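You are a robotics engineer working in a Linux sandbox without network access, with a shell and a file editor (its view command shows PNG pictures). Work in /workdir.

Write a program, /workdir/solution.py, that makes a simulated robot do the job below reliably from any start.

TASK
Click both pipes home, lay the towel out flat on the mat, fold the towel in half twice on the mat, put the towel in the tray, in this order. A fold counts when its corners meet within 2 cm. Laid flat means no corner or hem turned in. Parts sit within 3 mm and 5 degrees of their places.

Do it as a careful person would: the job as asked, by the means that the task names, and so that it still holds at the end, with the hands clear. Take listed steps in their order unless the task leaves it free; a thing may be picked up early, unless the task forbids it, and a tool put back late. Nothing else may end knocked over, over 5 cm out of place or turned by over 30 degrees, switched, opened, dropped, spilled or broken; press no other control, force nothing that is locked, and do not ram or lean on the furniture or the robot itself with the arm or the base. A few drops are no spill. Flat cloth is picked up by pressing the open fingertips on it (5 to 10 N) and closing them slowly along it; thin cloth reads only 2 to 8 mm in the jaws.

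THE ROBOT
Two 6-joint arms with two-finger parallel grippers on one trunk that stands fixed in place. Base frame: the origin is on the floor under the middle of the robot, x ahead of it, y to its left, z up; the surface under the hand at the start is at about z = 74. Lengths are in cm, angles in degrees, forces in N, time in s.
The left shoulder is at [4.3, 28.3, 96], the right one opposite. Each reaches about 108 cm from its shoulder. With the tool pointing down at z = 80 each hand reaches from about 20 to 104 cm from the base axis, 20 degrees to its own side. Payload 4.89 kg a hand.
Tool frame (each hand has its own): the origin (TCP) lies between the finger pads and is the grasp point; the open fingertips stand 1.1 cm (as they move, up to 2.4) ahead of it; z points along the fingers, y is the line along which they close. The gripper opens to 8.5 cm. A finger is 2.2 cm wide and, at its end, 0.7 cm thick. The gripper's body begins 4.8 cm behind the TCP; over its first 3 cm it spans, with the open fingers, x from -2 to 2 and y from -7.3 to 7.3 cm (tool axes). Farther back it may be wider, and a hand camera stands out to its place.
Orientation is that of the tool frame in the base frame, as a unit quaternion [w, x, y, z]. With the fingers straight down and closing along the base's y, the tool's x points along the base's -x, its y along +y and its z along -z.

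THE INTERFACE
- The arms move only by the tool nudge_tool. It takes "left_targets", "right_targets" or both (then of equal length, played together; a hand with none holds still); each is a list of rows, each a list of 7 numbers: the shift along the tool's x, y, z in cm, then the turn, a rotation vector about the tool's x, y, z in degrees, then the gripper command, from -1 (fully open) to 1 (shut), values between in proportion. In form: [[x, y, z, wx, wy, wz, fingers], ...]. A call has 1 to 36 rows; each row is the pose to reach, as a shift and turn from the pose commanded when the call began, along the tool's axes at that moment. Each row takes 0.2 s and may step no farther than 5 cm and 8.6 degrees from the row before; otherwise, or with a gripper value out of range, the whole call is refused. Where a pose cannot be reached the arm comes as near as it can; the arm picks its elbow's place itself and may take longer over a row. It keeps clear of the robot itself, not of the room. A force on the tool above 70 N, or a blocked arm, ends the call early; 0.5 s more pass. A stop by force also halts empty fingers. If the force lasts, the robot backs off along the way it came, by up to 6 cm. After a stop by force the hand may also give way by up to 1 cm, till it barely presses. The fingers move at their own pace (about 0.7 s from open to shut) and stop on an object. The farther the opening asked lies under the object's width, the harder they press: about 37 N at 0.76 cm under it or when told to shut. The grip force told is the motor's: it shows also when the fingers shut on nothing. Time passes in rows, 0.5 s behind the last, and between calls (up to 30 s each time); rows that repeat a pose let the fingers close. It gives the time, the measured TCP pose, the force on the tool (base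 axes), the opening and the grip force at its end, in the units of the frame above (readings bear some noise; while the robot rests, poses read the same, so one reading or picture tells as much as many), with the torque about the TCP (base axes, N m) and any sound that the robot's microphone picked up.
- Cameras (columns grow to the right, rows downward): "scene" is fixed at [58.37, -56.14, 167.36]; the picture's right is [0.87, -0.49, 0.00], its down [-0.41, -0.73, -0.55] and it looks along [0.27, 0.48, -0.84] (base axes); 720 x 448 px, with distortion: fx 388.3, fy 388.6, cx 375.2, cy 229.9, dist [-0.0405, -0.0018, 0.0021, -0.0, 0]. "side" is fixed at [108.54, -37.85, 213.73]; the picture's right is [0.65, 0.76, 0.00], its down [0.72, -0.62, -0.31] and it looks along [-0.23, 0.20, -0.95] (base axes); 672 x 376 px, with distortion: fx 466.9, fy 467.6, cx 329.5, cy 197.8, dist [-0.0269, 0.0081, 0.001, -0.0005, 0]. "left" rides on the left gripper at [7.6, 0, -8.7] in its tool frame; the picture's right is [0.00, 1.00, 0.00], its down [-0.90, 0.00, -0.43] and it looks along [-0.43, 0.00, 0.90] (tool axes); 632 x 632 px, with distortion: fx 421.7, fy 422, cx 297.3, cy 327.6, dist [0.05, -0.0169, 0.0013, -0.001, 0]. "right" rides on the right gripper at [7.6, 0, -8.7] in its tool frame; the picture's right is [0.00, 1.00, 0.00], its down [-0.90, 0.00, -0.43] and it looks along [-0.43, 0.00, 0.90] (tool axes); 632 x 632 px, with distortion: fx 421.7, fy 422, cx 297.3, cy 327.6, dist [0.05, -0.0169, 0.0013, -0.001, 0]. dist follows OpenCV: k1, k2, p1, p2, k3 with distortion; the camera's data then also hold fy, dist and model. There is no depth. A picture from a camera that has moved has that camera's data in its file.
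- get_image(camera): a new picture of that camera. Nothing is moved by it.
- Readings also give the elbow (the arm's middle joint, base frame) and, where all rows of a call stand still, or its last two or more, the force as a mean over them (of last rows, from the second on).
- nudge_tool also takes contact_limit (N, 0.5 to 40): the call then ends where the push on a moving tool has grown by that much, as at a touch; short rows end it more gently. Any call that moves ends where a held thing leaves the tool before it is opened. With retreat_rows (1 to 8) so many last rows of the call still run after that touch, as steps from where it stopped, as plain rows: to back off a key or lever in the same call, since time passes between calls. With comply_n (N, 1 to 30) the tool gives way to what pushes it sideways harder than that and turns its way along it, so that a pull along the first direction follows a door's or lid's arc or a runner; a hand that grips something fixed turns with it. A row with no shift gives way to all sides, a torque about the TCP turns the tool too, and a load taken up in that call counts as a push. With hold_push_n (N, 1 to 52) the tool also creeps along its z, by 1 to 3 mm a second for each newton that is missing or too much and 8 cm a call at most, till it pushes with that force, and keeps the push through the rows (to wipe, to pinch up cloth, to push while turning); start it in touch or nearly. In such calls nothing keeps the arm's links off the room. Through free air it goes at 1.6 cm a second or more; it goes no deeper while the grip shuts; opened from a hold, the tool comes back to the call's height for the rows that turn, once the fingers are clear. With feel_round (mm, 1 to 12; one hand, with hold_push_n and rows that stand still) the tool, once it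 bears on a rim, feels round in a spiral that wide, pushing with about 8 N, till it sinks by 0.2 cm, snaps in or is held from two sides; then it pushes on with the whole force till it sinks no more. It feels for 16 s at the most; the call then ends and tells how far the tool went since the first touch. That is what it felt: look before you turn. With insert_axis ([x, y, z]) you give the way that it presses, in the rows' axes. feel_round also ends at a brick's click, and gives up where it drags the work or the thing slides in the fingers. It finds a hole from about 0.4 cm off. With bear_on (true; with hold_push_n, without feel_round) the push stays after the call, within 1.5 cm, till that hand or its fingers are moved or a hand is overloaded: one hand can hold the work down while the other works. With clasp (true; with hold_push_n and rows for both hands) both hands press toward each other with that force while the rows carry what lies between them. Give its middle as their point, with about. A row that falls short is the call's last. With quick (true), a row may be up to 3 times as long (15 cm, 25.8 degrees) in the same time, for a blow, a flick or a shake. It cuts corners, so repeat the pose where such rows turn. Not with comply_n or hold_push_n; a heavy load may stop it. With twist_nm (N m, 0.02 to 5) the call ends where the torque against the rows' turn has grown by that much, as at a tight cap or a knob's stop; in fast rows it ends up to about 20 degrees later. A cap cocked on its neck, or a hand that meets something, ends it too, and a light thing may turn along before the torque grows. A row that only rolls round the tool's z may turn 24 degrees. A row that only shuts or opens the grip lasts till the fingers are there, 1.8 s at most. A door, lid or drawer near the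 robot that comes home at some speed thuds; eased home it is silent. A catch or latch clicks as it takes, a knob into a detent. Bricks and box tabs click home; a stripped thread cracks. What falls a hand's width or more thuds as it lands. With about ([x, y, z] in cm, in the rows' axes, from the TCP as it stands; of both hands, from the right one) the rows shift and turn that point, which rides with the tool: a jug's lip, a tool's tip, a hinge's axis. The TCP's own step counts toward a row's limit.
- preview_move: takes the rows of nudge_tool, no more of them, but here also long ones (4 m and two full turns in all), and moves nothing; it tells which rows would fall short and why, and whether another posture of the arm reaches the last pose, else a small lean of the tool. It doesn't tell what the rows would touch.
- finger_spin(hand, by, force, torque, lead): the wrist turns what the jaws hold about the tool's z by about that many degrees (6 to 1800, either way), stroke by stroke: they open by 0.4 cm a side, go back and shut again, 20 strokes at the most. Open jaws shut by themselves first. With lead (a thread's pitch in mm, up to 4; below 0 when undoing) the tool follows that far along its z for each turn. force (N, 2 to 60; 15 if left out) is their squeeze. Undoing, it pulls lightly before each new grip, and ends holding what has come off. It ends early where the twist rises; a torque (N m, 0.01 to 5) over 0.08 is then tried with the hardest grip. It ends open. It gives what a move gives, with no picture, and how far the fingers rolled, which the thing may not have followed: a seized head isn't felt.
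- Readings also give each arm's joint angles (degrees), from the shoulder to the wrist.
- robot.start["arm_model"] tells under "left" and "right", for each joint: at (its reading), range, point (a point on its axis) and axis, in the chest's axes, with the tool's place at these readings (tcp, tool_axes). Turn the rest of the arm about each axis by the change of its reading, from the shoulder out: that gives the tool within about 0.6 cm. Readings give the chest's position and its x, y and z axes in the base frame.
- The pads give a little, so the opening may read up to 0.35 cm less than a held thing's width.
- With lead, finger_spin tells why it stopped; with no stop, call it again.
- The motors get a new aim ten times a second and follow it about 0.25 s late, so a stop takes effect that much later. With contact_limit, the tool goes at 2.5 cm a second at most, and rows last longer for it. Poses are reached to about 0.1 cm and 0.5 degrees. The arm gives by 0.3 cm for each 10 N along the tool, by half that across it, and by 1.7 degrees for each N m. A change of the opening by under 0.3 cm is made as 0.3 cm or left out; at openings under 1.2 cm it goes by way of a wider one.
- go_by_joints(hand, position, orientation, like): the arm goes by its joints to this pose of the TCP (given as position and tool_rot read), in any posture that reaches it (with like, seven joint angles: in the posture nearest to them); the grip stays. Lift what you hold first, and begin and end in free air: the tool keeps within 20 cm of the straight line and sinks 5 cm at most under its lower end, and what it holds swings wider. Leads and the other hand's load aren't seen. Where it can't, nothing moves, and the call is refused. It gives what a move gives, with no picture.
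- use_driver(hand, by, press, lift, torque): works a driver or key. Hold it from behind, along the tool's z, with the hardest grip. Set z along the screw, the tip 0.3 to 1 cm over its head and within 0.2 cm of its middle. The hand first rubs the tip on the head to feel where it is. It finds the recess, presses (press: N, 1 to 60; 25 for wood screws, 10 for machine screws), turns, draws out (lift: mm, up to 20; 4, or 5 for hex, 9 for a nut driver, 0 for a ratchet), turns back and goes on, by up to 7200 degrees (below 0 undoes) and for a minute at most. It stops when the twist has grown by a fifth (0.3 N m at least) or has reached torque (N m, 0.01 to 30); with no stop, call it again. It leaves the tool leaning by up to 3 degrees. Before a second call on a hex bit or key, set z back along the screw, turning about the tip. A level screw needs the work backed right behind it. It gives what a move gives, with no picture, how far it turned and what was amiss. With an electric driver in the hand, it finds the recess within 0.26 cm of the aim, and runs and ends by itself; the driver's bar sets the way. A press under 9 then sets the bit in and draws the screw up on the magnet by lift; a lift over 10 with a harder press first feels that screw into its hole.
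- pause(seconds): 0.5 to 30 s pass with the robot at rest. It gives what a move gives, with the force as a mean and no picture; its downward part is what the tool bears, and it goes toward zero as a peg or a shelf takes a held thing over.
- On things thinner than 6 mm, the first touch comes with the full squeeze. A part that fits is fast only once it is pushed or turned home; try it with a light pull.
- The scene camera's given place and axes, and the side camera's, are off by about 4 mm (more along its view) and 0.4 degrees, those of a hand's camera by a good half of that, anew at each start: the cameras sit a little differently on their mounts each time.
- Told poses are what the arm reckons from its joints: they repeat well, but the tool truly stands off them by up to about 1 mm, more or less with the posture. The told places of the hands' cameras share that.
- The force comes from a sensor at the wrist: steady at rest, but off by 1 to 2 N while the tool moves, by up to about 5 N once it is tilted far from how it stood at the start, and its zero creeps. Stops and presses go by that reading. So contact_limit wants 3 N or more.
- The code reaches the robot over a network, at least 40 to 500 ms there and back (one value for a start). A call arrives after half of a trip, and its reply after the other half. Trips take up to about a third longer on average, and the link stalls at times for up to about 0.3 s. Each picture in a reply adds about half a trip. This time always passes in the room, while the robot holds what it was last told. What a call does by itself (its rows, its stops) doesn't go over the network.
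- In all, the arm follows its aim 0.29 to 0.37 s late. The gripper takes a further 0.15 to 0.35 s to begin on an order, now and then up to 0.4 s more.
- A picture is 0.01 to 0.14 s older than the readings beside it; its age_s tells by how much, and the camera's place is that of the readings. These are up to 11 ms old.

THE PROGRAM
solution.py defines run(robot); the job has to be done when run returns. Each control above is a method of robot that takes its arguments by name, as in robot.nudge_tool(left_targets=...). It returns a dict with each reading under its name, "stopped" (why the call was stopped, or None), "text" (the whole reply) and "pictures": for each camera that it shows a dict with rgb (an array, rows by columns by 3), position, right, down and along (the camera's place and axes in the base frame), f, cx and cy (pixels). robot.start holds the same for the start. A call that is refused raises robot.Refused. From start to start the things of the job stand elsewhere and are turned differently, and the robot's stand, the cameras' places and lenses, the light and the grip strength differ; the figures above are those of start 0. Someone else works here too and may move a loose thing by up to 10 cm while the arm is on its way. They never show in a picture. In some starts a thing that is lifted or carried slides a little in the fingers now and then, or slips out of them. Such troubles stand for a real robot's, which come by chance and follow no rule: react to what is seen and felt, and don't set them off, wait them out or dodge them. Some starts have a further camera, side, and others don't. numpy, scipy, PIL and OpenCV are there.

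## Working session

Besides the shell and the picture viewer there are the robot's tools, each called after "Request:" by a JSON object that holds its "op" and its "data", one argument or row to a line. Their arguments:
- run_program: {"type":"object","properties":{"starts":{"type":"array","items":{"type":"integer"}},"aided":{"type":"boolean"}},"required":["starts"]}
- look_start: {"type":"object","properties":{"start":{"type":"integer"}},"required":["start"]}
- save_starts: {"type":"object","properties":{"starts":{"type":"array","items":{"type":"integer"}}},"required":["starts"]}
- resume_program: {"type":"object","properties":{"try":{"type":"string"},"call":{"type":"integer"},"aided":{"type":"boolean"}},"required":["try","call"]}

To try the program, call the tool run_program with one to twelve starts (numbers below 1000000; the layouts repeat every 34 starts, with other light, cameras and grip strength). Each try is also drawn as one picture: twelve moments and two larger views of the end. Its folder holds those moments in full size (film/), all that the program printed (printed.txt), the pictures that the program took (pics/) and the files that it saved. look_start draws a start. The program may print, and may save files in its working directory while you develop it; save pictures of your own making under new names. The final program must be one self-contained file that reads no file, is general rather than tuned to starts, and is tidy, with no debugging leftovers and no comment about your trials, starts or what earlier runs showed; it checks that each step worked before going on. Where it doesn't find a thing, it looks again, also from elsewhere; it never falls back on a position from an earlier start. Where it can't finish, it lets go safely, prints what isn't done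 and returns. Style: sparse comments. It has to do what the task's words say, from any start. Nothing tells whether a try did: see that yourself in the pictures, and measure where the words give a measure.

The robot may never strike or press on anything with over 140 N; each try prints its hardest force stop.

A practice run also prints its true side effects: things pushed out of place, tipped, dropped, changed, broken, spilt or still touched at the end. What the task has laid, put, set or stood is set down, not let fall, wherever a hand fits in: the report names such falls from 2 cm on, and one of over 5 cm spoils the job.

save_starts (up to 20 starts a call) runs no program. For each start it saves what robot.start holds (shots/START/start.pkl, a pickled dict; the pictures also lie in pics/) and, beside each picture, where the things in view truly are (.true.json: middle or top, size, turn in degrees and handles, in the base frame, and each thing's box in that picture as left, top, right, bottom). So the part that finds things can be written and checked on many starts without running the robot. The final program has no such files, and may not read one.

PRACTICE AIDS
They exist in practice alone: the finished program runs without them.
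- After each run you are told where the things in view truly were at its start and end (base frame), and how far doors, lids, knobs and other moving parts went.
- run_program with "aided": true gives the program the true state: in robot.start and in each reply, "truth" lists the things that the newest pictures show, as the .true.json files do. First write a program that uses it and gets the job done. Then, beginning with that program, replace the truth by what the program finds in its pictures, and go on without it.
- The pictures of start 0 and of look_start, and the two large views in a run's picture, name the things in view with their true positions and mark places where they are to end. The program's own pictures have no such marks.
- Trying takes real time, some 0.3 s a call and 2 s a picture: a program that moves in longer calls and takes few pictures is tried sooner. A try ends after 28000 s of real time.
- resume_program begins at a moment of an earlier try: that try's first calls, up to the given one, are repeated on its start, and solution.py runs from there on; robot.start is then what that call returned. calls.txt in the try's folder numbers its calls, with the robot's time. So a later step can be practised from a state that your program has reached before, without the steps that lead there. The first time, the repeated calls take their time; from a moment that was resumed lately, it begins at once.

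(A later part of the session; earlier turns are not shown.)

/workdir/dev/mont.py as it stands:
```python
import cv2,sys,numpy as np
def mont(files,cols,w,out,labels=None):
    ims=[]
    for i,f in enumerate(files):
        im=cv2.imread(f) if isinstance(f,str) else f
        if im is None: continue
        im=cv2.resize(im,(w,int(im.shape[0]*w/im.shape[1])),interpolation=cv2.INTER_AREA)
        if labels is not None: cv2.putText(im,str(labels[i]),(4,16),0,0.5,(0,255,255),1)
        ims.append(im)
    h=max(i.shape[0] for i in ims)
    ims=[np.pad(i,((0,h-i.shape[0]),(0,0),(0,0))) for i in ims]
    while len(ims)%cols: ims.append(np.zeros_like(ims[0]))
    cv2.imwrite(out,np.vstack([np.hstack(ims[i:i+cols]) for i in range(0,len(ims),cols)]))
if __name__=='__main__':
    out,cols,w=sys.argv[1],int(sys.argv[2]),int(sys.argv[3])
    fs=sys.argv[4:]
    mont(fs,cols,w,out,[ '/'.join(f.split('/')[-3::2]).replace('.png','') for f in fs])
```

View /workdir/dev/m.png

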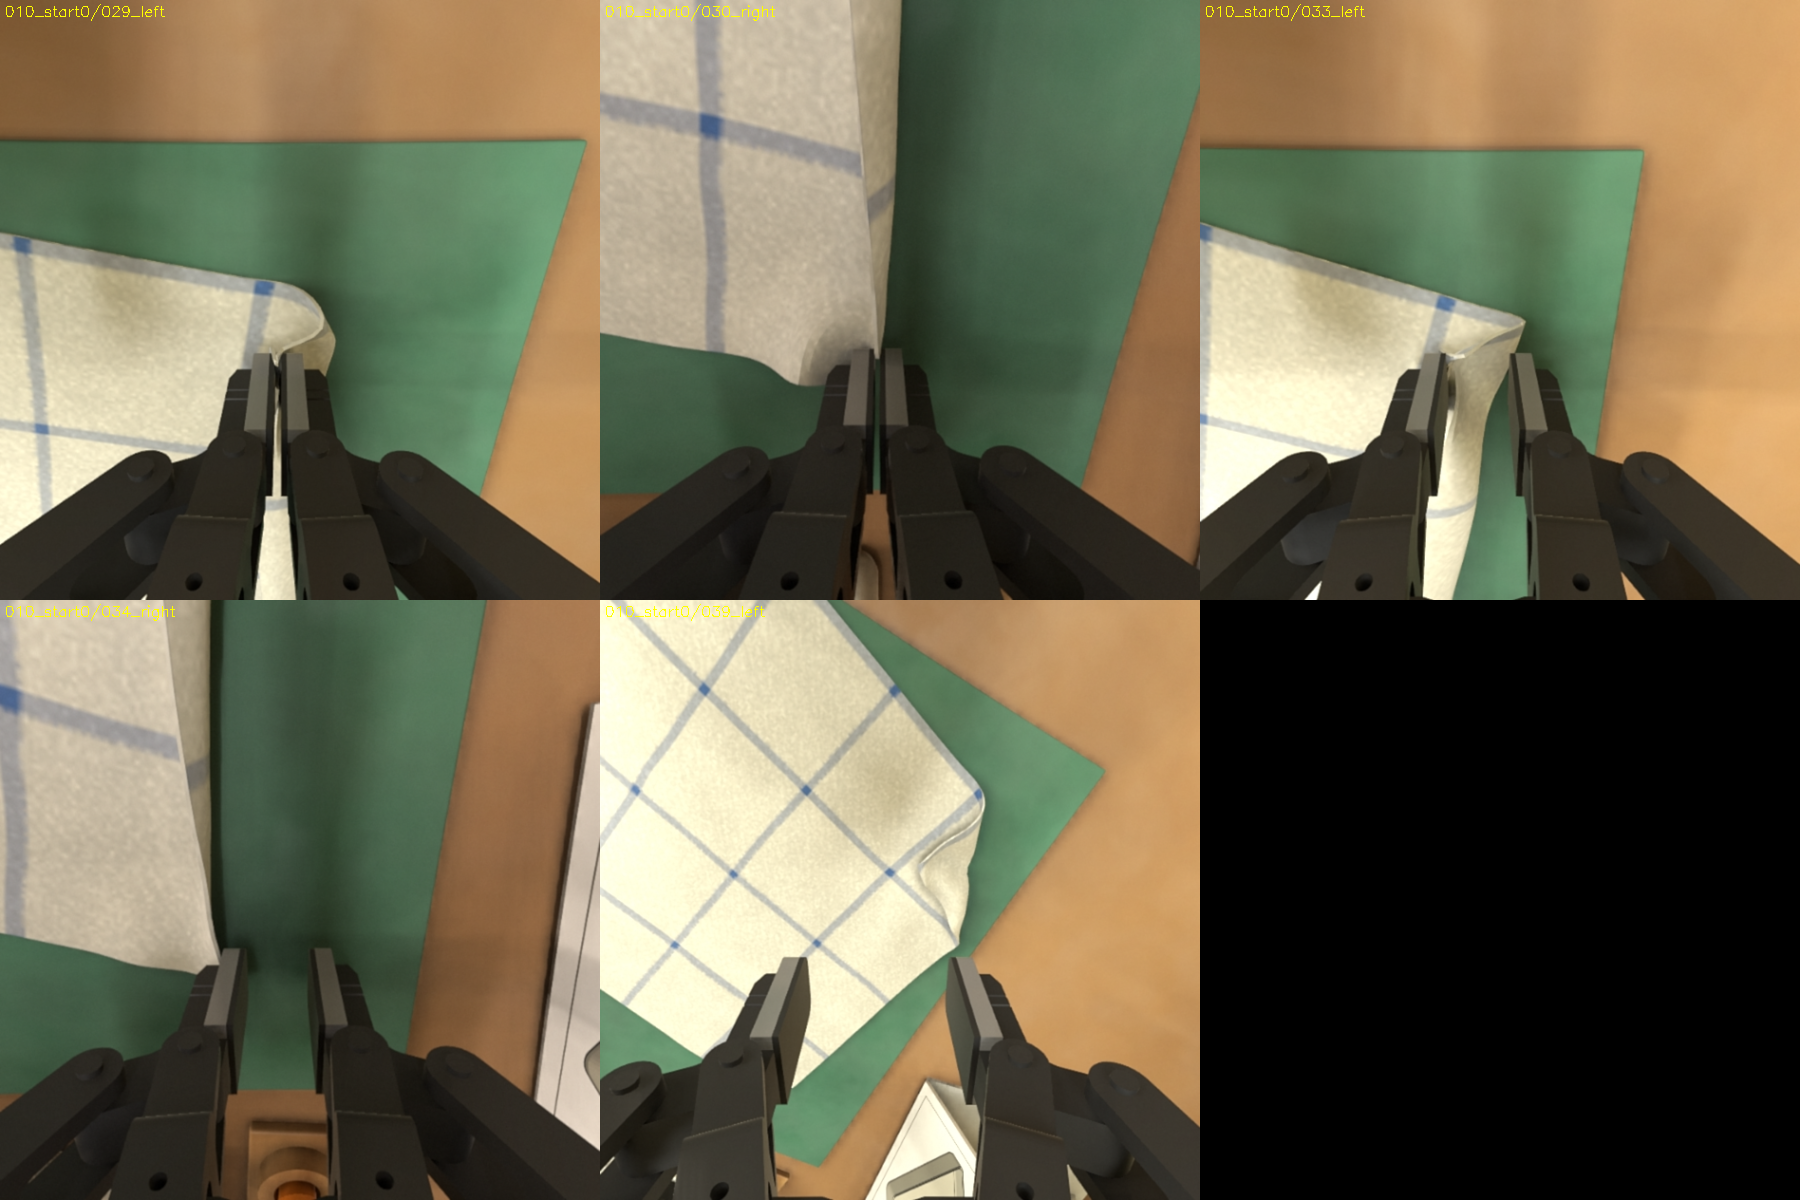

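```bash
cd /workdir; cat > dev/lib1.py <<'E'
import time
import cv2
import numpy as np
from scipy.spatial.transform import Rotation

HANDS = ('left', 'right')
UP = np.array([0., 0., 1.])
TIP = 2.4

def unit(v):
    v = np.asarray(v, float)
    return v / np.linalg.norm(v)

def heading(deg):
    return np.array([np.cos(np.radians(deg)), np.sin(np.radians(deg))])

def angle_of(v):
    return np.degrees(np.arctan2(v[1], v[0]))

def wrap(deg, period=360):
    return (deg + period / 2) % period - period / 2

class Pose:
    def __init__(self, tip, yaw=0., lean=(0., 0.), gap=8.5):
        self.tip, self.yaw = np.array(tip, float), float(yaw)
        self.lean, self.gap = np.array(lean, float), float(gap)

    def but(self, shift=(0, 0, 0), **changes):
        pose = Pose(**{**vars(self), **changes})
        pose.tip = pose.tip + shift
        return pose

    def towards(self, other, t):
        return Pose(*(a + (b - a) * t for a, b in zip(vars(self).values(), vars(other).values())))

    @property
    def axes(self):
        tilt = Rotation.from_rotvec([self.lean[1], -self.lean[0], 0], degrees=True)
        return (tilt * Rotation.from_euler('z', self.yaw, degrees=True)).as_matrix() @ np.diag([-1., 1., -1.])

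    @property
    def tcp(self):
        return self.tip - TIP * self.axes[:, 2]

    @staticmethod
    def read(reply, hand):
        w, x, y, z = reply[hand + '_tool_rot']
        axes = Rotation.from_quat([x, y, z, w]).as_matrix()
        along = axes[:, 2]
        level = np.hypot(along[0], along[1])
        lean = along[:2] / max(level, 1e-9) * np.degrees(np.arctan2(level, -along[2]))
        turn = axes @ Pose((0, 0, 0), 0, lean).axes.T
        tilt = Rotation.from_rotvec([lean[1], -lean[0], 0], degrees=True).as_matrix()
        yaw = angle_of((tilt.T @ turn @ tilt)[:, 0])
        return Pose(np.array(reply[hand + '_position']) + TIP * along, yaw, lean, reply[hand + '_width'])

BASE = {'left': np.array([6., 42., 96.]), 'right': np.array([6., -42., 96.])}

def spare_reach(hand, pose):
    """How much farther the arm could stretch in this pose, in cm."""
    along = pose.axes[:, 2]
    wrist = pose.tcp - 24.2 * along - BASE[hand]
    span = np.hypot(wrist[0], wrist[1])
    offset = 13.4 if hand == 'left' else -13.4
    radial = np.append(heading(angle_of(wrist) + np.degrees(np.arcsin(offset / span))), 0)
    across = np.cross(UP, radial)
    link = unit(np.cross(along, across))
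    return 81.7 - np.linalg.norm(wrist + offset * across - 10 * link)

def in_reach(hand, pose, margin=1.5):
    """The pose, leaning away from the arm's base as far as its reach needs."""
    outward = unit(pose.tip[:2] - BASE[hand][:2])
    for extra in np.arange(0, 50, 2.):
        leaned = pose.but(lean=pose.lean + extra * outward)
        if spare_reach(hand, leaned) >= margin:
            break
    return leaned

class Rig:
    def __init__(self, robot):
        self.robot, self.reply = robot, robot.start
        self.pose = {h: Pose.read(robot.start, h) for h in HANDS}
        for h in HANDS:
            if self.pose[h].gap < .7: self.pose[h].gap = 0.
        self.heard = []

    def actual(self, hand):
        return Pose.read(self.reply, hand)

    def width(self, hand):
        return self.reply[hand + '_width']

    def force(self, hand):
        return np.array(self.reply.get(hand + '_mean force', self.reply[hand + '_wrist_force']))

    def adopt(self, hand):
        self.pose[hand] = self.actual(hand).but(gap=self.pose[hand].gap)

    def play(self, rows, **options):
        count = len(next(iter(rows.values())))
        for first in range(0, count, 36):
            part = {h: poses[first:first + 36] for h, poses in rows.items()}
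            targets = {}
            for h, poses in part.items():
                origin, axes = self.pose[h].tcp, self.pose[h].axes
                targets[h + '_targets'] = [
                    [*(axes.T @ (p.tcp - origin)).tolist(),
                     *Rotation.from_matrix(axes.T @ p.axes).as_rotvec(degrees=True).tolist(),
                     float(np.clip(1 - p.gap / 4.25, -1, 1))] for p in poses]
            self.reply = self.robot.nudge_tool(**targets, **options)
            if self.reply.get('heard'):
                self.heard.append(self.reply['heard'])
            arrived = not self.reply['stopped']
            for h, poses in part.items():
                self.pose[h] = poses[-1]
                miss = np.linalg.norm(self.actual(h).tip - poses[-1].tip)
                if not arrived or 'hold_push_n' in options or miss > .3:
                    if 'hold_push_n' not in options and arrived: print('   miss', h, np.round(self.actual(h).tip - poses[-1].tip, 2))
                    self.adopt(h)
                    arrived = arrived and (miss < 1.5 or 'hold_push_n' in options)
            if not arrived:
                if 'as much as was asked' not in str(self.reply['stopped']): print('   NOT ARRIVED', self.reply['stopped'])
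                return False
        return True

    def move(self, left=None, right=None, step=4.5, rows=1, rest=1, **options):
        ways = {h: [w] if isinstance(w, Pose) else list(w) for h, w in zip(HANDS, (left, right)) if w is not None}
        out = {h: [] for h in ways}
        last = {h: self.pose[h] for h in ways}
        for goals in zip(*ways.values()):
            goals = dict(zip(ways, goals))
            n = rows
            for h, goal in goals.items():
                turn = np.hypot(goal.yaw - last[h].yaw, np.linalg.norm(goal.lean - last[h].lean))
                n = max(n, np.linalg.norm(goal.tip - last[h].tip) / step, turn / 7.5)
            n = int(np.ceil(n - 1e-6))
            for h, goal in goals.items():
                out[h] += [last[h].towards(goal, (i + 1) / n) for i in range(n)]
            last = goals
        return self.play({h: poses + poses[-1:] * rest for h, poses in out.items()}, **options)

    def go(self, hand, way, **options):
        return self.move(**{hand: way}, **options)

    def look(self, camera):
        self.shot = self.robot.get_image(camera=camera)
        return self.shot['pictures'][camera]

    def show(s, tag=''):
        l = s.reply
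        t = [x for x in l.get('truth', []) if x['name'] == 'towel']
        print(tag, 't', l['clock'], *[f"| {h[0]} {np.round(s.actual(h).tip,2).tolist()} F{l[h+'_wrist_force']} w{l[h+'_width']}" for h in HANDS], l.get('heard') or '')
        if t: print('      TOWEL', t[0]['own_corners'], 'top', t[0]['top_z'], 'open', t[0]['lies_open'])
        return np.array(t[0]['own_corners']) if t else None

def xyz(xy, z): return np.array([xy[0], xy[1], z], float)

def pinch(rig, hand, xy, yaw, pitch=0., gap=2.4, z=74.4, push=7, look=True, lift=1.5, roll=0., n=6):
    pose = Pose(xyz(xy, z + 3), yaw, pitch * heading(yaw) + roll * heading(yaw + 90), gap)
    if spare_reach(hand, pose) < 1: print('   REACH', hand, spare_reach(hand, pose))
    rig.go(hand, [pose.but(shift=(0, 0, 3)), pose])
    rig.go(hand, pose.but(shift=(0, 0, -4)), step=.5, rest=0, contact_limit=4)
    down = (rig.pose[hand].axes.T @ -UP).tolist()
    rig.go(hand, rig.pose[hand], rows=3, rest=0, hold_push_n=push, insert_axis=down)
    zt = rig.pose[hand].tip[2]
    if look: rig.look(hand)
    rig.go(hand, rig.pose[hand].but(gap=0), rows=n, rest=2, hold_push_n=push, insert_axis=down)
    rig.go(hand, rig.pose[hand].but(shift=(0, 0, lift + .3)), step=1)
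    rig.show(f'pinched {hand} at z {zt:.2f}')
    if look: rig.look(hand)

PARK = {'left': Pose((64, 38, 98)), 'right': Pose((64, -36, 98))}
def survey(rig, h='left', at=(76, 2)):
    o = 'right' if h == 'left' else 'left'
    up = {k: in_reach(k, rig.pose[k].but(shift=(0, 0, 6))) for k in HANDS}
    rig.move(**{h: [up[h], in_reach(h, Pose((at[0] - 2, at[1], 108)))], o: [up[o], PARK[o]]})
    p = rig.look(h); rig.reply['truth'] = rig.shot['truth']; return rig.show('survey')
E
cat > dev/e8.py <<'E'
def run(robot):
    rig = Rig(robot)
    c=np.array([66.4,36.3]); u=np.array([.94,.35]); v=np.array([.35,-.94])
    rig.move(Pose((68,36,88),-70),Pose((76,5,90),0,(20,0)))
    pinch(rig,'left',c+0.8*u+0.9*v,-70,gap=2.4,z=74.1)
    c=np.array([79.9,20.9]); u=np.array([0,1]); v=np.array([-1,.05])
    pinch(rig,'right',c+0.8*u+1.6*v,0,28,gap=2.4)
    L=lambda p,yaw=-90,lean=(0,0),g=0: in_reach('left',Pose(p,yaw,lean,g))
    R=lambda p,yaw=-90,lean=(0,0),g=0: in_reach('right',Pose(p,yaw,lean,g))
    rig.move([L((70,34,90),-70),L((72,26,108),-80),L((76,14.7,108))],[R((76,14,90),-20,(20,0)),R((76,2,108),-60),R((76,-11.3,108))],step=3,rest=3); rig.show('hang')
    rig.look('left');rig.look('right')
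    yl,yr=15,-11.6
    def both(x,z,g=0,lean=(0,0)): return L((x,yl,z),lean=lean,g=g),R((x,yr,z),lean=lean,g=g)
    def go(ws,**k): rig.move([w[0] for w in ws],[w[1] for w in ws],**k); rig.show()
    go([both(97,106,lean=(30,0))],step=2.5,rest=3)
    go([both(92,101,lean=(25,0)),both(72,83,lean=(10,0)),both(65,76.5),both(63,75.6)],step=2.5)
    rig.look('left');rig.look('right')
    go([both(62,75.6,g=2.4)],rows=3,rest=3)
    rig.look('left');rig.look('right')
    go([both(61,80,g=2.4)])
    survey(rig)
E
cat dev/lib1.py dev/e8.py > solution.py; cd dev; python3 -c "
from lib1 import *
for h,p in [('right',Pose((76.38,17.11,79.3))),('left',Pose((94,14,75.6))),('left',Pose((86.1,14,107.6))),('left',Pose((93.88,14.96,75.4))),('right',Pose((93.46,-11.73,75.4))),('right',Pose((86,-32.67,89.57)+2.4*np.array([-.42,0,-.9]),0,(-25,0)))]: print(spare_reach(h,p))
p=Pose((70,3,80),-70,(20,10)); q=Rotation.from_matrix(p.axes).as_quat()
print(vars(Pose.read({'left_tool_rot':[q[3],*q[:3]],'left_position':p.tcp,'left_width':1},'left')))
"
```

```text
0.16939094769669794
0.09433819563042789
-1.3898759596670658
0.5137273569700938
-0.0952704063786598
-1.3354476931484243
{'tip': array([70.,  3., 80.]), 'yaw': -70.00000000000001, 'lean': array([20., 10.]), 'gap': 1.0}
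```

Request:
{"op": "run_program", "data": {
  "starts": [0],
  "aided": true
}}

```text
start 0: the program ran to its end; ended at 54 s after 28 calls; force stops 0; side effects: none; picture: runs/011_start0/film.png
truly, at the start (base frame, cm): overflow pipe middle [94.2, -23.0, 76.6], turned 177.0 degrees; overflow pipe middle [93.8, -30.0, 76.6], turned 177.0 degrees; towel middle [77.6, 34.7, 75.7], its own corners [[74.4, 43.0, 74.1], [81.9, 38.4, 74.1], [79.9, 20.9, 74.5], [66.4, 36.3, 74.2]], 32% lying open; mat top [79.0, 1.7, 74.3], turned -90.0 degrees; wet tray top [73.1, -32.8, 74.4], turned -90.0 degrees; tray middle [76.0, -32.8, 75.4], turned -90.0 degrees; pipe holder middle [94.0, -26.5, 74.8], turned -93.0 degrees
truly, at the end (base frame, cm): overflow pipe middle [94.2, -23.0, 76.6], turned 177.0 degrees; overflow pipe middle [93.8, -30.0, 76.6], turned 177.0 degrees; towel middle [79.6, -11.1, 75.4], its own corners [[78.8, -1.5, 74.8], [89.1, -18.1, 74.4], [62.0, -13.5, 74.4], [86.2, -18.2, 74.4]], 37% lying open; mat top [79.0, 1.7, 74.3], turned -90.0 degrees; wet tray top [73.1, -32.8, 74.4], turned -90.0 degrees; tray middle [76.0, -32.8, 75.4], turned -90.0 degrees; pipe holder middle [94.0, -26.5, 74.8], turned -93.0 degrees
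   NOT ARRIVED stopped in row 3 (left hand): the held thing left the tool; the commanded pose is now the measured one
pinched left at z 74.12 t 17.1 | l [67.46, 35.7, 75.54] F[0.0, -0.8, -0.2] w0.07 | r [75.98, 4.99, 90.0] F[0.4, -0.6, -0.5] w8.52 
      TOWEL [[74.4, 43.0, 74.1], [81.9, 38.4, 74.1], [79.9, 20.9, 74.5], [66.4, 36.2, 74.2]] top 79.9 open 0.33
   miss right [ 0.02  0.09 -0.32]
pinched right at z 74.82 t 32.9 | l [67.46, 35.69, 75.55] F[-0.1, -0.5, -0.6] w0.07 | r [78.37, 21.8, 76.33] F[0.8, -0.5, -0.5] w0.12 
      TOWEL [[74.5, 42.9, 74.1], [81.9, 38.4, 74.1], [79.8, 21.7, 76.6], [66.3, 36.2, 74.2]] top 79.8 open 0.33
hang t 38.3 | l [76.04, 14.7, 107.99] F[-0.1, 0.1, -0.4] w0.07 | r [76.11, -11.25, 108.08] F[0.9, 0.1, 0.2] w0.12 
      TOWEL [[70.2, 2.2, 74.7], [78.0, -13.4, 79.1], [75.8, -12.8, 107.8], [70.5, -11.8, 82.8]] top 108.4 open 0.16
 t 41.7 | l [97.05, 15.01, 105.99] F[-0.3, -0.7, -1.3] w0.07 | r [97.02, -11.52, 106.07] F[0.6, -0.2, -0.5] w0.12 
      TOWEL [[80.2, -4.5, 74.7], [102.4, -11.6, 77.5], [97.5, -13.0, 105.9], [101.9, -15.1, 81.0]] top 106.4 open 0.18
 t 46.5 | l [63.04, 14.97, 75.66] F[0.4, -0.3, 0.1] w0.07 | r [63.06, -11.65, 75.8] F[1.5, -0.1, 2.7] w0.12 
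      TOWEL [[78.8, -1.5, 74.8], [89.2, -18.0, 74.4], [62.7, -13.0, 75.1], [86.3, -18.2, 74.4]] top 78.0 open 0.36
 t 48.7 | l [61.99, 14.95, 75.62] F[0.2, -0.5, -0.7] w2.35 | r [62.05, -11.67, 75.71] F[0.9, -0.2, -0.2] w2.4 
      TOWEL [[78.8, -1.5, 74.8], [89.1, -18.1, 74.4], [62.2, -12.9, 74.4], [86.2, -18.2, 74.4]] top 77.9 open 0.36
 t 50.4 | l [61.01, 14.98, 80.02] F[0.1, -0.1, -0.7] w2.35 | r [61.02, -11.65, 80.11] F[0.7, -0.3, -0.3] w2.4 
      TOWEL [[78.8, -1.5, 74.8], [89.1, -18.1, 74.4], [62.0, -13.5, 74.4], [86.2, -18.2, 74.4]] top 77.9 open 0.37
survey t 54.1 | l [74.1, 2.05, 108.01] F[-0.3, 0.0, -0.5] w8.47 | r [64.07, -35.99, 98.19] F[0.8, -0.2, 0.1] w8.52 
      TOWEL [[78.8, -1.5, 74.8], [89.1, -18.1, 74.4], [62.0, -13.5, 74.4], [86.2, -18.2, 74.4]] top 77.9 open 0.37
```

```bash
cd /workdir; cat > dev/crop.py <<'E'
import cv2,sys,numpy as np
from mont import mont
x,y,s=map(int,sys.argv[1:4]); cols=int(sys.argv[4]); fs=sys.argv[5:]
mont([cv2.resize(cv2.imread(f)[y:y+s,x:x+s],None,fx=3,fy=3,interpolation=cv2.INTER_CUBIC) for f in fs],cols,min(480,1800//cols),'/workdir/dev/m.png',[f.split('/')[-3][:3]+'/'+f.split('/')[-1][:-4] for f in fs])
E
python3 dev/crop.py 170 260 260 4 $(ls runs/011_start0/pics/*.png | grep -E 'left|right' | sed -n 3,6p) $(ls runs/011_start0/pics/*right.png | tail -3); cat runs/011_start0/calls.txt | head -16;  python3 dev/mont.py dev/m2.png 2 600 $(ls runs/011_start0/pics/*left.png | tail -1) runs/011_start0/film/11*
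```

```text
1 3.1 s nudge_tool
2 4.7 s nudge_tool
3 7.0 s nudge_tool
4 8.4 s nudge_tool
5 8.4 s get_image
6 16.1 s nudge_tool
7 17.1 s nudge_tool
8 17.2 s get_image
9 19.4 s nudge_tool
10 21.6 s nudge_tool
11 22.9 s nudge_tool
12 23.0 s get_image
13 30.9 s nudge_tool
14 32.9 s nudge_tool
15 33.0 s get_image
16 38.3 s nudge_tool
```

View /workdir/dev/m.png

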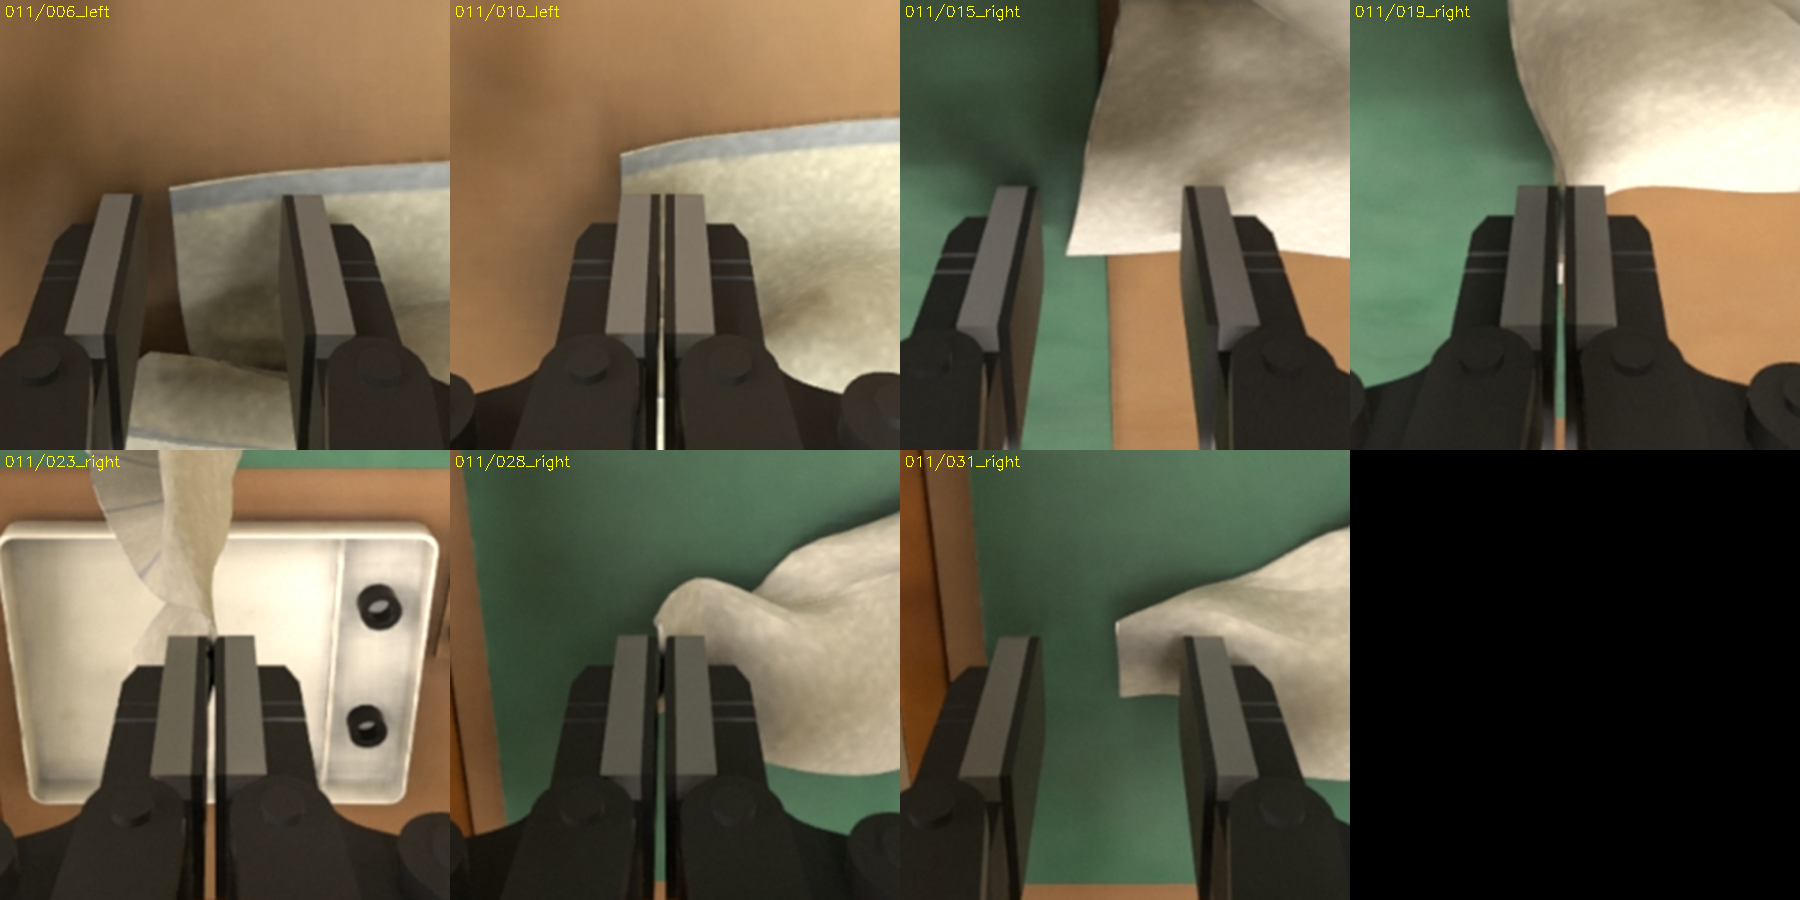

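```bash
cd /workdir; cat > dev/e9.py <<'E'
def run(robot):
    rig = Rig(robot)
    L=lambda p,yaw=-90,lean=(0,0),g=0: in_reach('left',Pose(p,yaw,lean,g))
    R=lambda p,yaw=-90,lean=(0,0),g=0: in_reach('right',Pose(p,yaw,lean,g))
    yl,yr=13.2,-12.4
    def both(x,z,g=0,lean=(0,0)): return L((x,yl,z),lean=lean,g=g),R((x+.5,yr,z),lean=lean,g=g)
    def go(ws,**k): rig.move([w[0] for w in ws],[w[1] for w in ws],**k); rig.show()
    go([both(97,105,lean=(30,0))],step=3,rest=3)
    go([both(92,100,lean=(25,0)),both(72,83,lean=(10,0)),both(65,76.5),both(63,75.6)],step=2.5)
    rig.look('left');rig.look('right')
    go([both(63,75.6,g=2.0)],rest=2)
    rig.look('left');rig.look('right')
    go([both(62.5,80,g=2.0)])
    survey(rig)
E
cat dev/lib1.py dev/e9.py > solution.py
```

```text
(no output)
```

Request:
{"op": "resume_program", "data": {
  "try": "009_start0",
  "call": 17,
  "aided": true
}}

```text
start 0: the program ran to its end; ended at 47 s after 10 calls; force stops 0; side effects: none; picture: runs/012_start0/film.png
truly, at the start (base frame, cm): overflow pipe middle [94.2, -23.0, 76.6], turned 177.0 degrees; overflow pipe middle [93.8, -30.0, 76.6], turned 177.0 degrees; towel middle [77.6, 34.7, 75.7], its own corners [[74.4, 43.0, 74.1], [81.9, 38.4, 74.1], [79.9, 20.9, 74.5], [66.4, 36.3, 74.2]], 32% lying open; mat top [79.0, 1.7, 74.3], turned -90.0 degrees; wet tray top [73.1, -32.8, 74.4], turned -90.0 degrees; tray middle [76.0, -32.8, 75.4], turned -90.0 degrees; pipe holder middle [94.0, -26.5, 74.8], turned -93.0 degrees
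truly, at the end (base frame, cm): overflow pipe middle [94.2, -23.0, 76.6], turned 177.0 degrees; overflow pipe middle [93.8, -30.0, 76.6], turned 177.0 degrees; towel middle [75.8, 2.3, 74.4], its own corners [[89.1, 18.7, 74.7], [91.4, -10.2, 74.4], [62.3, -13.5, 74.8], [61.1, 14.2, 74.5]], 98% lying open; mat top [79.0, 1.7, 74.3], turned -90.0 degrees; wet tray top [73.1, -32.8, 74.4], turned -90.0 degrees; tray middle [76.0, -32.8, 75.4], turned -90.0 degrees; pipe holder middle [94.0, -26.5, 74.8], turned -93.0 degrees
 t 34.4 | l [97.04, 13.27, 105.04] F[-1.0, -1.7, -1.0] w0.19 | r [97.52, -12.51, 104.91] F[0.8, -0.3, -0.1] w0.17 
      TOWEL [[94.3, 17.2, 78.4], [97.5, -9.7, 76.8], [97.5, -13.3, 104.0], [97.0, 14.3, 104.8]] top 105.9 open 0.09
 t 39.2 | l [63.1, 13.19, 75.51] F[0.0, -0.9, 0.0] w0.19 | r [63.51, -12.5, 75.61] F[0.9, 0.1, 0.2] w0.17 
      TOWEL [[89.1, 18.7, 74.7], [91.4, -10.2, 74.4], [62.1, -12.3, 74.8], [63.0, 14.2, 75.4]] top 76.7 open 0.93
 t 41.2 | l [63.1, 13.19, 75.53] F[-0.4, -0.2, -0.4] w1.99 | r [63.48, -12.5, 75.6] F[0.8, 0.0, 0.2] w1.97 
      TOWEL [[89.1, 18.7, 74.7], [91.4, -10.2, 74.4], [62.3, -13.5, 74.8], [63.0, 14.4, 74.4]] top 76.3 open 0.96
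 t 42.6 | l [62.63, 13.23, 79.94] F[-0.3, -0.1, -0.4] w1.99 | r [63.0, -12.51, 79.99] F[0.4, -0.4, -0.6] w1.97 
      TOWEL [[89.1, 18.7, 74.7], [91.4, -10.2, 74.4], [62.3, -13.5, 74.8], [61.1, 14.2, 74.5]] top 75.7 open 0.98
survey t 46.4 | l [74.09, 2.01, 107.99] F[0.0, -0.8, -0.3] w8.47 | r [64.0, -36.11, 98.09] F[0.7, -0.2, -0.4] w8.52 
      TOWEL [[89.1, 18.7, 74.7], [91.4, -10.2, 74.4], [62.3, -13.5, 74.8], [61.1, 14.2, 74.5]] top 75.7 open 0.98
```

```bash
cd /workdir; cat runs/012_start0/calls.txt | tail -14; python3 dev/mont.py dev/m.png 3 600 $(ls runs/012_start0/pics/*.png | grep -v side| tail -5)
```

```text
14 25.1 s nudge_tool
15 25.2 s get_image
16 25.4 s get_image
17 30.8 s nudge_tool
18 34.4 s nudge_tool
19 39.2 s nudge_tool
20 39.2 s get_image
21 39.4 s get_image
22 41.2 s nudge_tool
23 41.3 s get_image
24 41.4 s get_image
25 42.6 s nudge_tool
26 46.4 s nudge_tool
27 46.5 s get_image
```

View /workdir/dev/m.png

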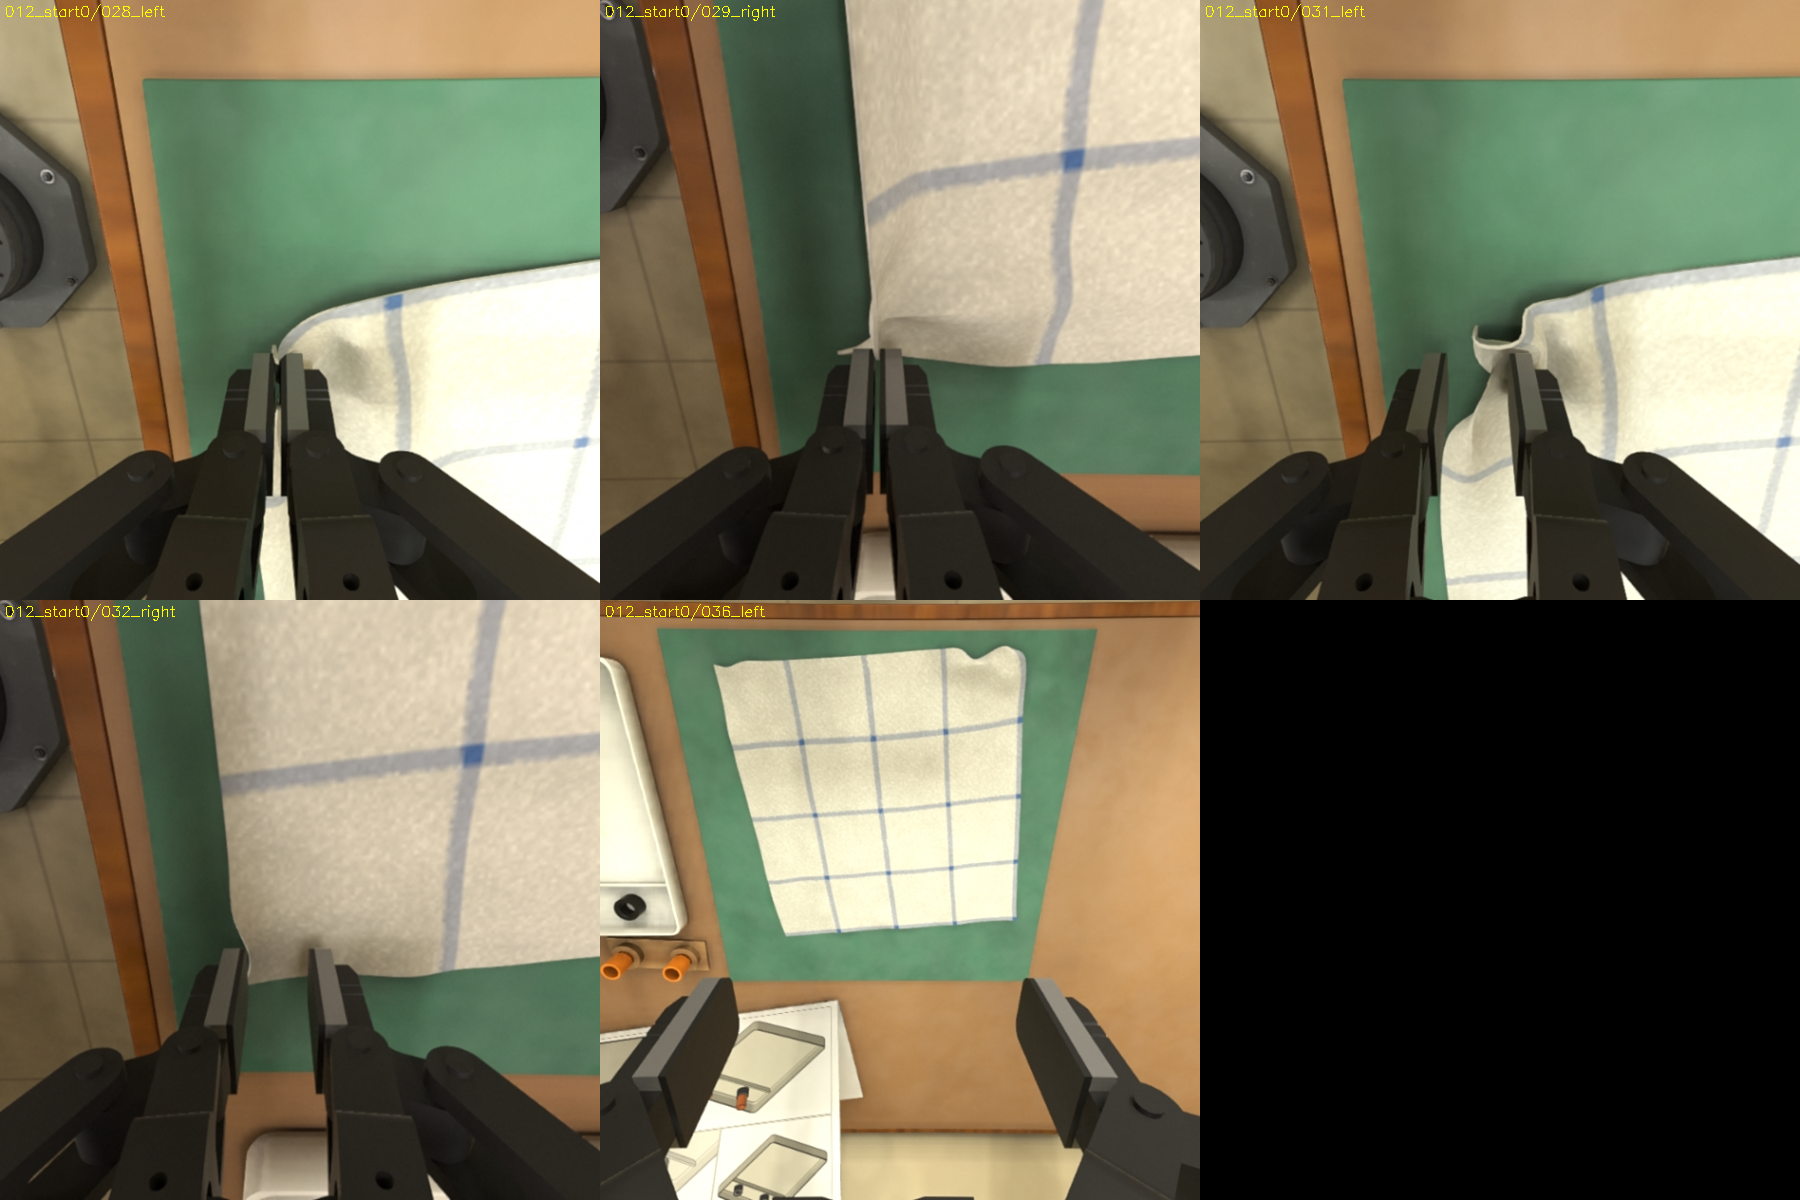

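```bash
cd /workdir; python3 - <<'E'
s=open('dev/lib1.py').read()
s=s.replace("rows=n, rest=2, hold_push_n=push, insert_axis=down)","rows=n, rest=2, hold_push_n=push, insert_axis=down)\n    w0 = rig.width(hand)")
s=s.replace("f'pinched {hand} at z {zt:.2f}'","f'pinched {hand} at z {zt:.2f} w0 {w0}'")
s=s.replace("push=7, look=True, lift=1.5, roll=0., n=6","push=7, look=True, lift=1.5, roll=0., n=1")
open('dev/lib1.py','w').write(s)
E
cat > dev/e10.py <<'E'
def run(robot):
    rig = Rig(robot)
    C=rig.show()
    # gap, e, n, push, roll, pitch
    T=[(2.6,0,1,7,0,0),(2.4,-.5,1,7,0,0),(2.0,.4,7,7,0,0),(1.5,.7,1,7,0,0),(3.0,.7,1,7,0,0),(2.4,-.5,1,7,5,0),(2.4,-.5,1,7,-10,0),(2.4,.3,1,7,0,30)]
    for i,(gap,e,n,push,roll,pitch) in enumerate(T):
        h='right' if i<4 else 'left'
        if i==0: rig.go('left',PARK['left'])
        if i==4: rig.go('right',[rig.pose['right'].but(shift=(0,0,6)),PARK['right']])
        a,b=(C[1],C[2]) if h=='right' else (C[0],C[3])
        d=unit((a-b)[:2]); inward=np.array([-d[1],d[0]])*(1 if h=='right' else -1)
        p=a[:2]-d*(3.5+5.5*(i%4))+inward*(e+gap/2)
        print('TEST',i,T[i])
        pinch(rig,h,p,angle_of(d),pitch,gap,push=push,n=n,roll=roll*(1 if h=='right' else -1),lift=3,look=False)
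        rig.look(h)
        rig.go(h,rig.pose[h].but(shift=(0,0,-2.2)),step=1.2,rest=0)
        rig.go(h,[rig.pose[h].but(gap=2),rig.pose[h].but(gap=2,shift=(0,0,3))]); C=rig.show('released')
    survey(rig)
E
cat dev/lib1.py dev/e10.py > solution.py
```

```text
(no output)
```

Request:
{"op": "resume_program", "data": {
  "try": "012_start0",
  "call": 26,
  "aided": true
}}

```text
start 0: the program ran to its end; ended at 171 s after 68 calls; force stops 0; side effects: none; picture: runs/013_start0/film.png
truly, at the start (base frame, cm): overflow pipe middle [94.2, -23.0, 76.6], turned 177.0 degrees; overflow pipe middle [93.8, -30.0, 76.6], turned 177.0 degrees; towel middle [77.6, 34.7, 75.7], its own corners [[74.4, 43.0, 74.1], [81.9, 38.4, 74.1], [79.9, 20.9, 74.5], [66.4, 36.3, 74.2]], 32% lying open; mat top [79.0, 1.7, 74.3], turned -90.0 degrees; wet tray top [73.1, -32.8, 74.4], turned -90.0 degrees; tray middle [76.0, -32.8, 75.4], turned -90.0 degrees; pipe holder middle [94.0, -26.5, 74.8], turned -93.0 degrees
truly, at the end (base frame, cm): overflow pipe middle [94.2, -23.0, 76.6], turned 177.0 degrees; overflow pipe middle [93.8, -30.0, 76.6], turned 177.0 degrees; towel middle [77.0, 3.4, 74.5], its own corners [[90.2, 19.4, 74.7], [92.3, -9.5, 74.5], [63.6, -12.4, 74.8], [62.7, 15.8, 74.4]], 97% lying open; mat top [79.0, 1.7, 74.3], turned -90.0 degrees; wet tray top [73.1, -32.8, 74.4], turned -90.0 degrees; tray middle [76.0, -32.8, 75.4], turned -90.0 degrees; pipe holder middle [94.0, -26.5, 74.8], turned -93.0 degrees
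0, -16.1, 74.8], [62.0, 12.4, 74.7]] top 75.7 open 0.98
TEST 4 (3.0, 0.7, 1, 7, 0, 0)
   miss left [-0.09  0.01 -0.46]
pinched left at z 74.39 w0 0.29 t 126.8 | l [87.35, 14.6, 77.31] F[0.1, -0.4, -1.2] w0.24 | r [63.94, -35.92, 98.06] F[0.6, -0.2, 0.2] w8.52 
      TOWEL [[90.1, 16.1, 77.7], [93.8, -10.7, 74.5], [65.5, -15.7, 74.8], [62.7, 12.9, 74.6]] top 78.5 open 0.94
released t 130.1 | l [87.38, 14.59, 78.09] F[-0.3, -0.6, -0.2] w2.04 | r [63.94, -35.91, 98.06] F[0.5, -0.7, 0.1] w8.52 
      TOWEL [[90.6, 17.2, 74.9], [93.8, -10.7, 74.5], [65.5, -15.7, 74.8], [62.6, 12.8, 74.7]] top 75.8 open 0.97
TEST 5 (2.4, -0.5, 1, 7, 5, 0)
   miss left [-0.04  0.03 -0.36]
pinched left at z 74.53 w0 0.0 t 139.6 | l [81.86, 15.12, 77.37] F[-0.2, -0.2, -0.8] w0.0 | r [63.94, -35.91, 98.06] F[0.4, -0.5, 0.1] w8.52 
      TOWEL [[90.6, 17.4, 74.8], [93.8, -10.7, 74.5], [65.5, -15.7, 74.8], [62.6, 12.8, 74.7]] top 75.8 open 0.97
released t 142.7 | l [81.87, 15.07, 78.2] F[-0.5, -0.3, -0.7] w1.99 | r [63.94, -35.92, 98.06] F[0.6, 0.0, 0.3] w8.52 
      TOWEL [[90.6, 17.4, 74.8], [93.8, -10.7, 74.5], [65.5, -15.7, 74.8], [62.6, 12.8, 74.7]] top 75.8 open 0.97
TEST 6 (2.4, -0.5, 1, 7, -10, 0)
   miss left [ 0.02 -0.02 -0.35]
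pinched left at z 74.66 w0 0.0 t 151.7 | l [76.4, 14.25, 77.4] F[-0.2, -0.9, -1.0] w0.0 | r [63.94, -35.91, 98.06] F[0.4, -0.6, 0.1] w8.52 
      TOWEL [[90.6, 18.5, 74.7], [93.7, -10.1, 74.5], [65.4, -14.8, 74.8], [62.3, 13.6, 74.5]] top 75.7 open 0.98
released t 155.0 | l [76.38, 14.3, 78.27] F[0.1, -0.3, -1.1] w1.99 | r [63.94, -35.92, 98.06] F[0.8, -0.4, 0.0] w8.52 
      TOWEL [[90.6, 18.5, 74.7], [93.7, -10.1, 74.5], [65.4, -14.8, 74.8], [62.3, 13.6, 74.5]] top 75.7 open 0.98
TEST 7 (2.4, 0.3, 1, 7, 0, 30)
   miss left [ 0.01  0.08 -0.38]
pinched left at z 74.86 w0 0.72 t 164.8 | l [71.19, 13.62, 77.81] F[-1.0, -0.6, -1.3] w0.24 | r [63.94, -35.91, 98.06] F[0.7, -0.5, 0.6] w8.52 
      TOWEL [[90.0, 19.5, 74.6], [92.3, -9.4, 74.5], [63.5, -12.4, 74.7], [64.8, 15.8, 74.4]] top 78.4 open 0.92
released t 167.9 | l [71.2, 13.62, 78.61] F[-0.6, -1.7, -1.2] w2.04 | r [63.94, -35.92, 98.06] F[0.5, -0.4, 0.0] w8.52 
      TOWEL [[90.2, 19.4, 74.7], [92.3, -9.5, 74.5], [63.6, -12.4, 74.8], [62.7, 15.8, 74.4]] top 75.6 open 0.97
survey t 170.5 | l [74.0, 2.1, 108.06] F[-0.9, -0.3, -0.5] w8.52 | r [63.91, -35.89, 98.09] F[0.2, -0.2, 0.6] w8.52 
      TOWEL [[90.2, 19.4, 74.7], [92.3, -9.5, 74.5], [63.6, -12.4, 74.8], [62.7, 15.8, 74.4]] top 75.6 open 0.97
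```

```bash
cd /workdir; cut -c1-150 runs/013_start0/printed.txt | head -12;  python3 dev/crop.py 170 260 260 4 $(ls runs/013_start0/pics/*.png | grep -E 'left|right' | tail -9 | head -8)
```

```text
 t 46.4 | l [74.08, 2.0, 107.99] F[0.0, -0.8, -0.3] w8.47 | r [64.03, -36.12, 98.11] F[0.7, -0.2, -0.4] w8.52 
      TOWEL [[89.1, 18.7, 74.7], [91.4, -10.2, 74.4], [62.3, -13.5, 74.8], [61.1, 14.2, 74.5]] top 75.7 open 0.98
TEST 0 (2.6, 0, 1, 7, 0, 0)
   miss right [-0.03 -0.02 -0.35]
pinched right at z 74.45 w0 0.0 t 63.8 | l [63.78, 37.95, 97.94] F[-0.1, -0.3, -0.3] w8.47 | r [87.71, -9.15, 77.42] F[0.1, -0.4, -0.5] w0.0 
      TOWEL [[89.4, 18.6, 74.7], [91.9, -10.2, 74.5], [64.0, -14.7, 74.9], [61.1, 13.7, 74.8]] top 75.9 open 0.97
released t 67.0 | l [63.78, 37.95, 97.94] F[0.0, -0.1, -0.5] w8.47 | r [87.69, -9.15, 78.21] F[0.9, -0.2, -0.4] w1.99 
      TOWEL [[89.4, 18.6, 74.7], [91.9, -10.2, 74.5], [64.0, -14.7, 74.9], [61.1, 13.7, 74.8]] top 75.9 open 0.97
TEST 1 (2.4, -0.5, 1, 7, 0, 0)
   miss right [-0.03 -0.05 -0.32]
pinched right at z 74.44 w0 0.19 t 76.0 | l [63.78, 37.95, 97.94] F[0.3, 0.1, -0.3] w8.47 | r [82.92, -10.91, 77.46] F[0.7, -0.5, -0.4] w0.19 
      TOWEL [[90.5, 17.2, 74.7], [90.0, -12.2, 74.4], [65.0, -16.0, 74.8], [62.0, 12.4, 74.6]] top 78.9 open 0.94
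```

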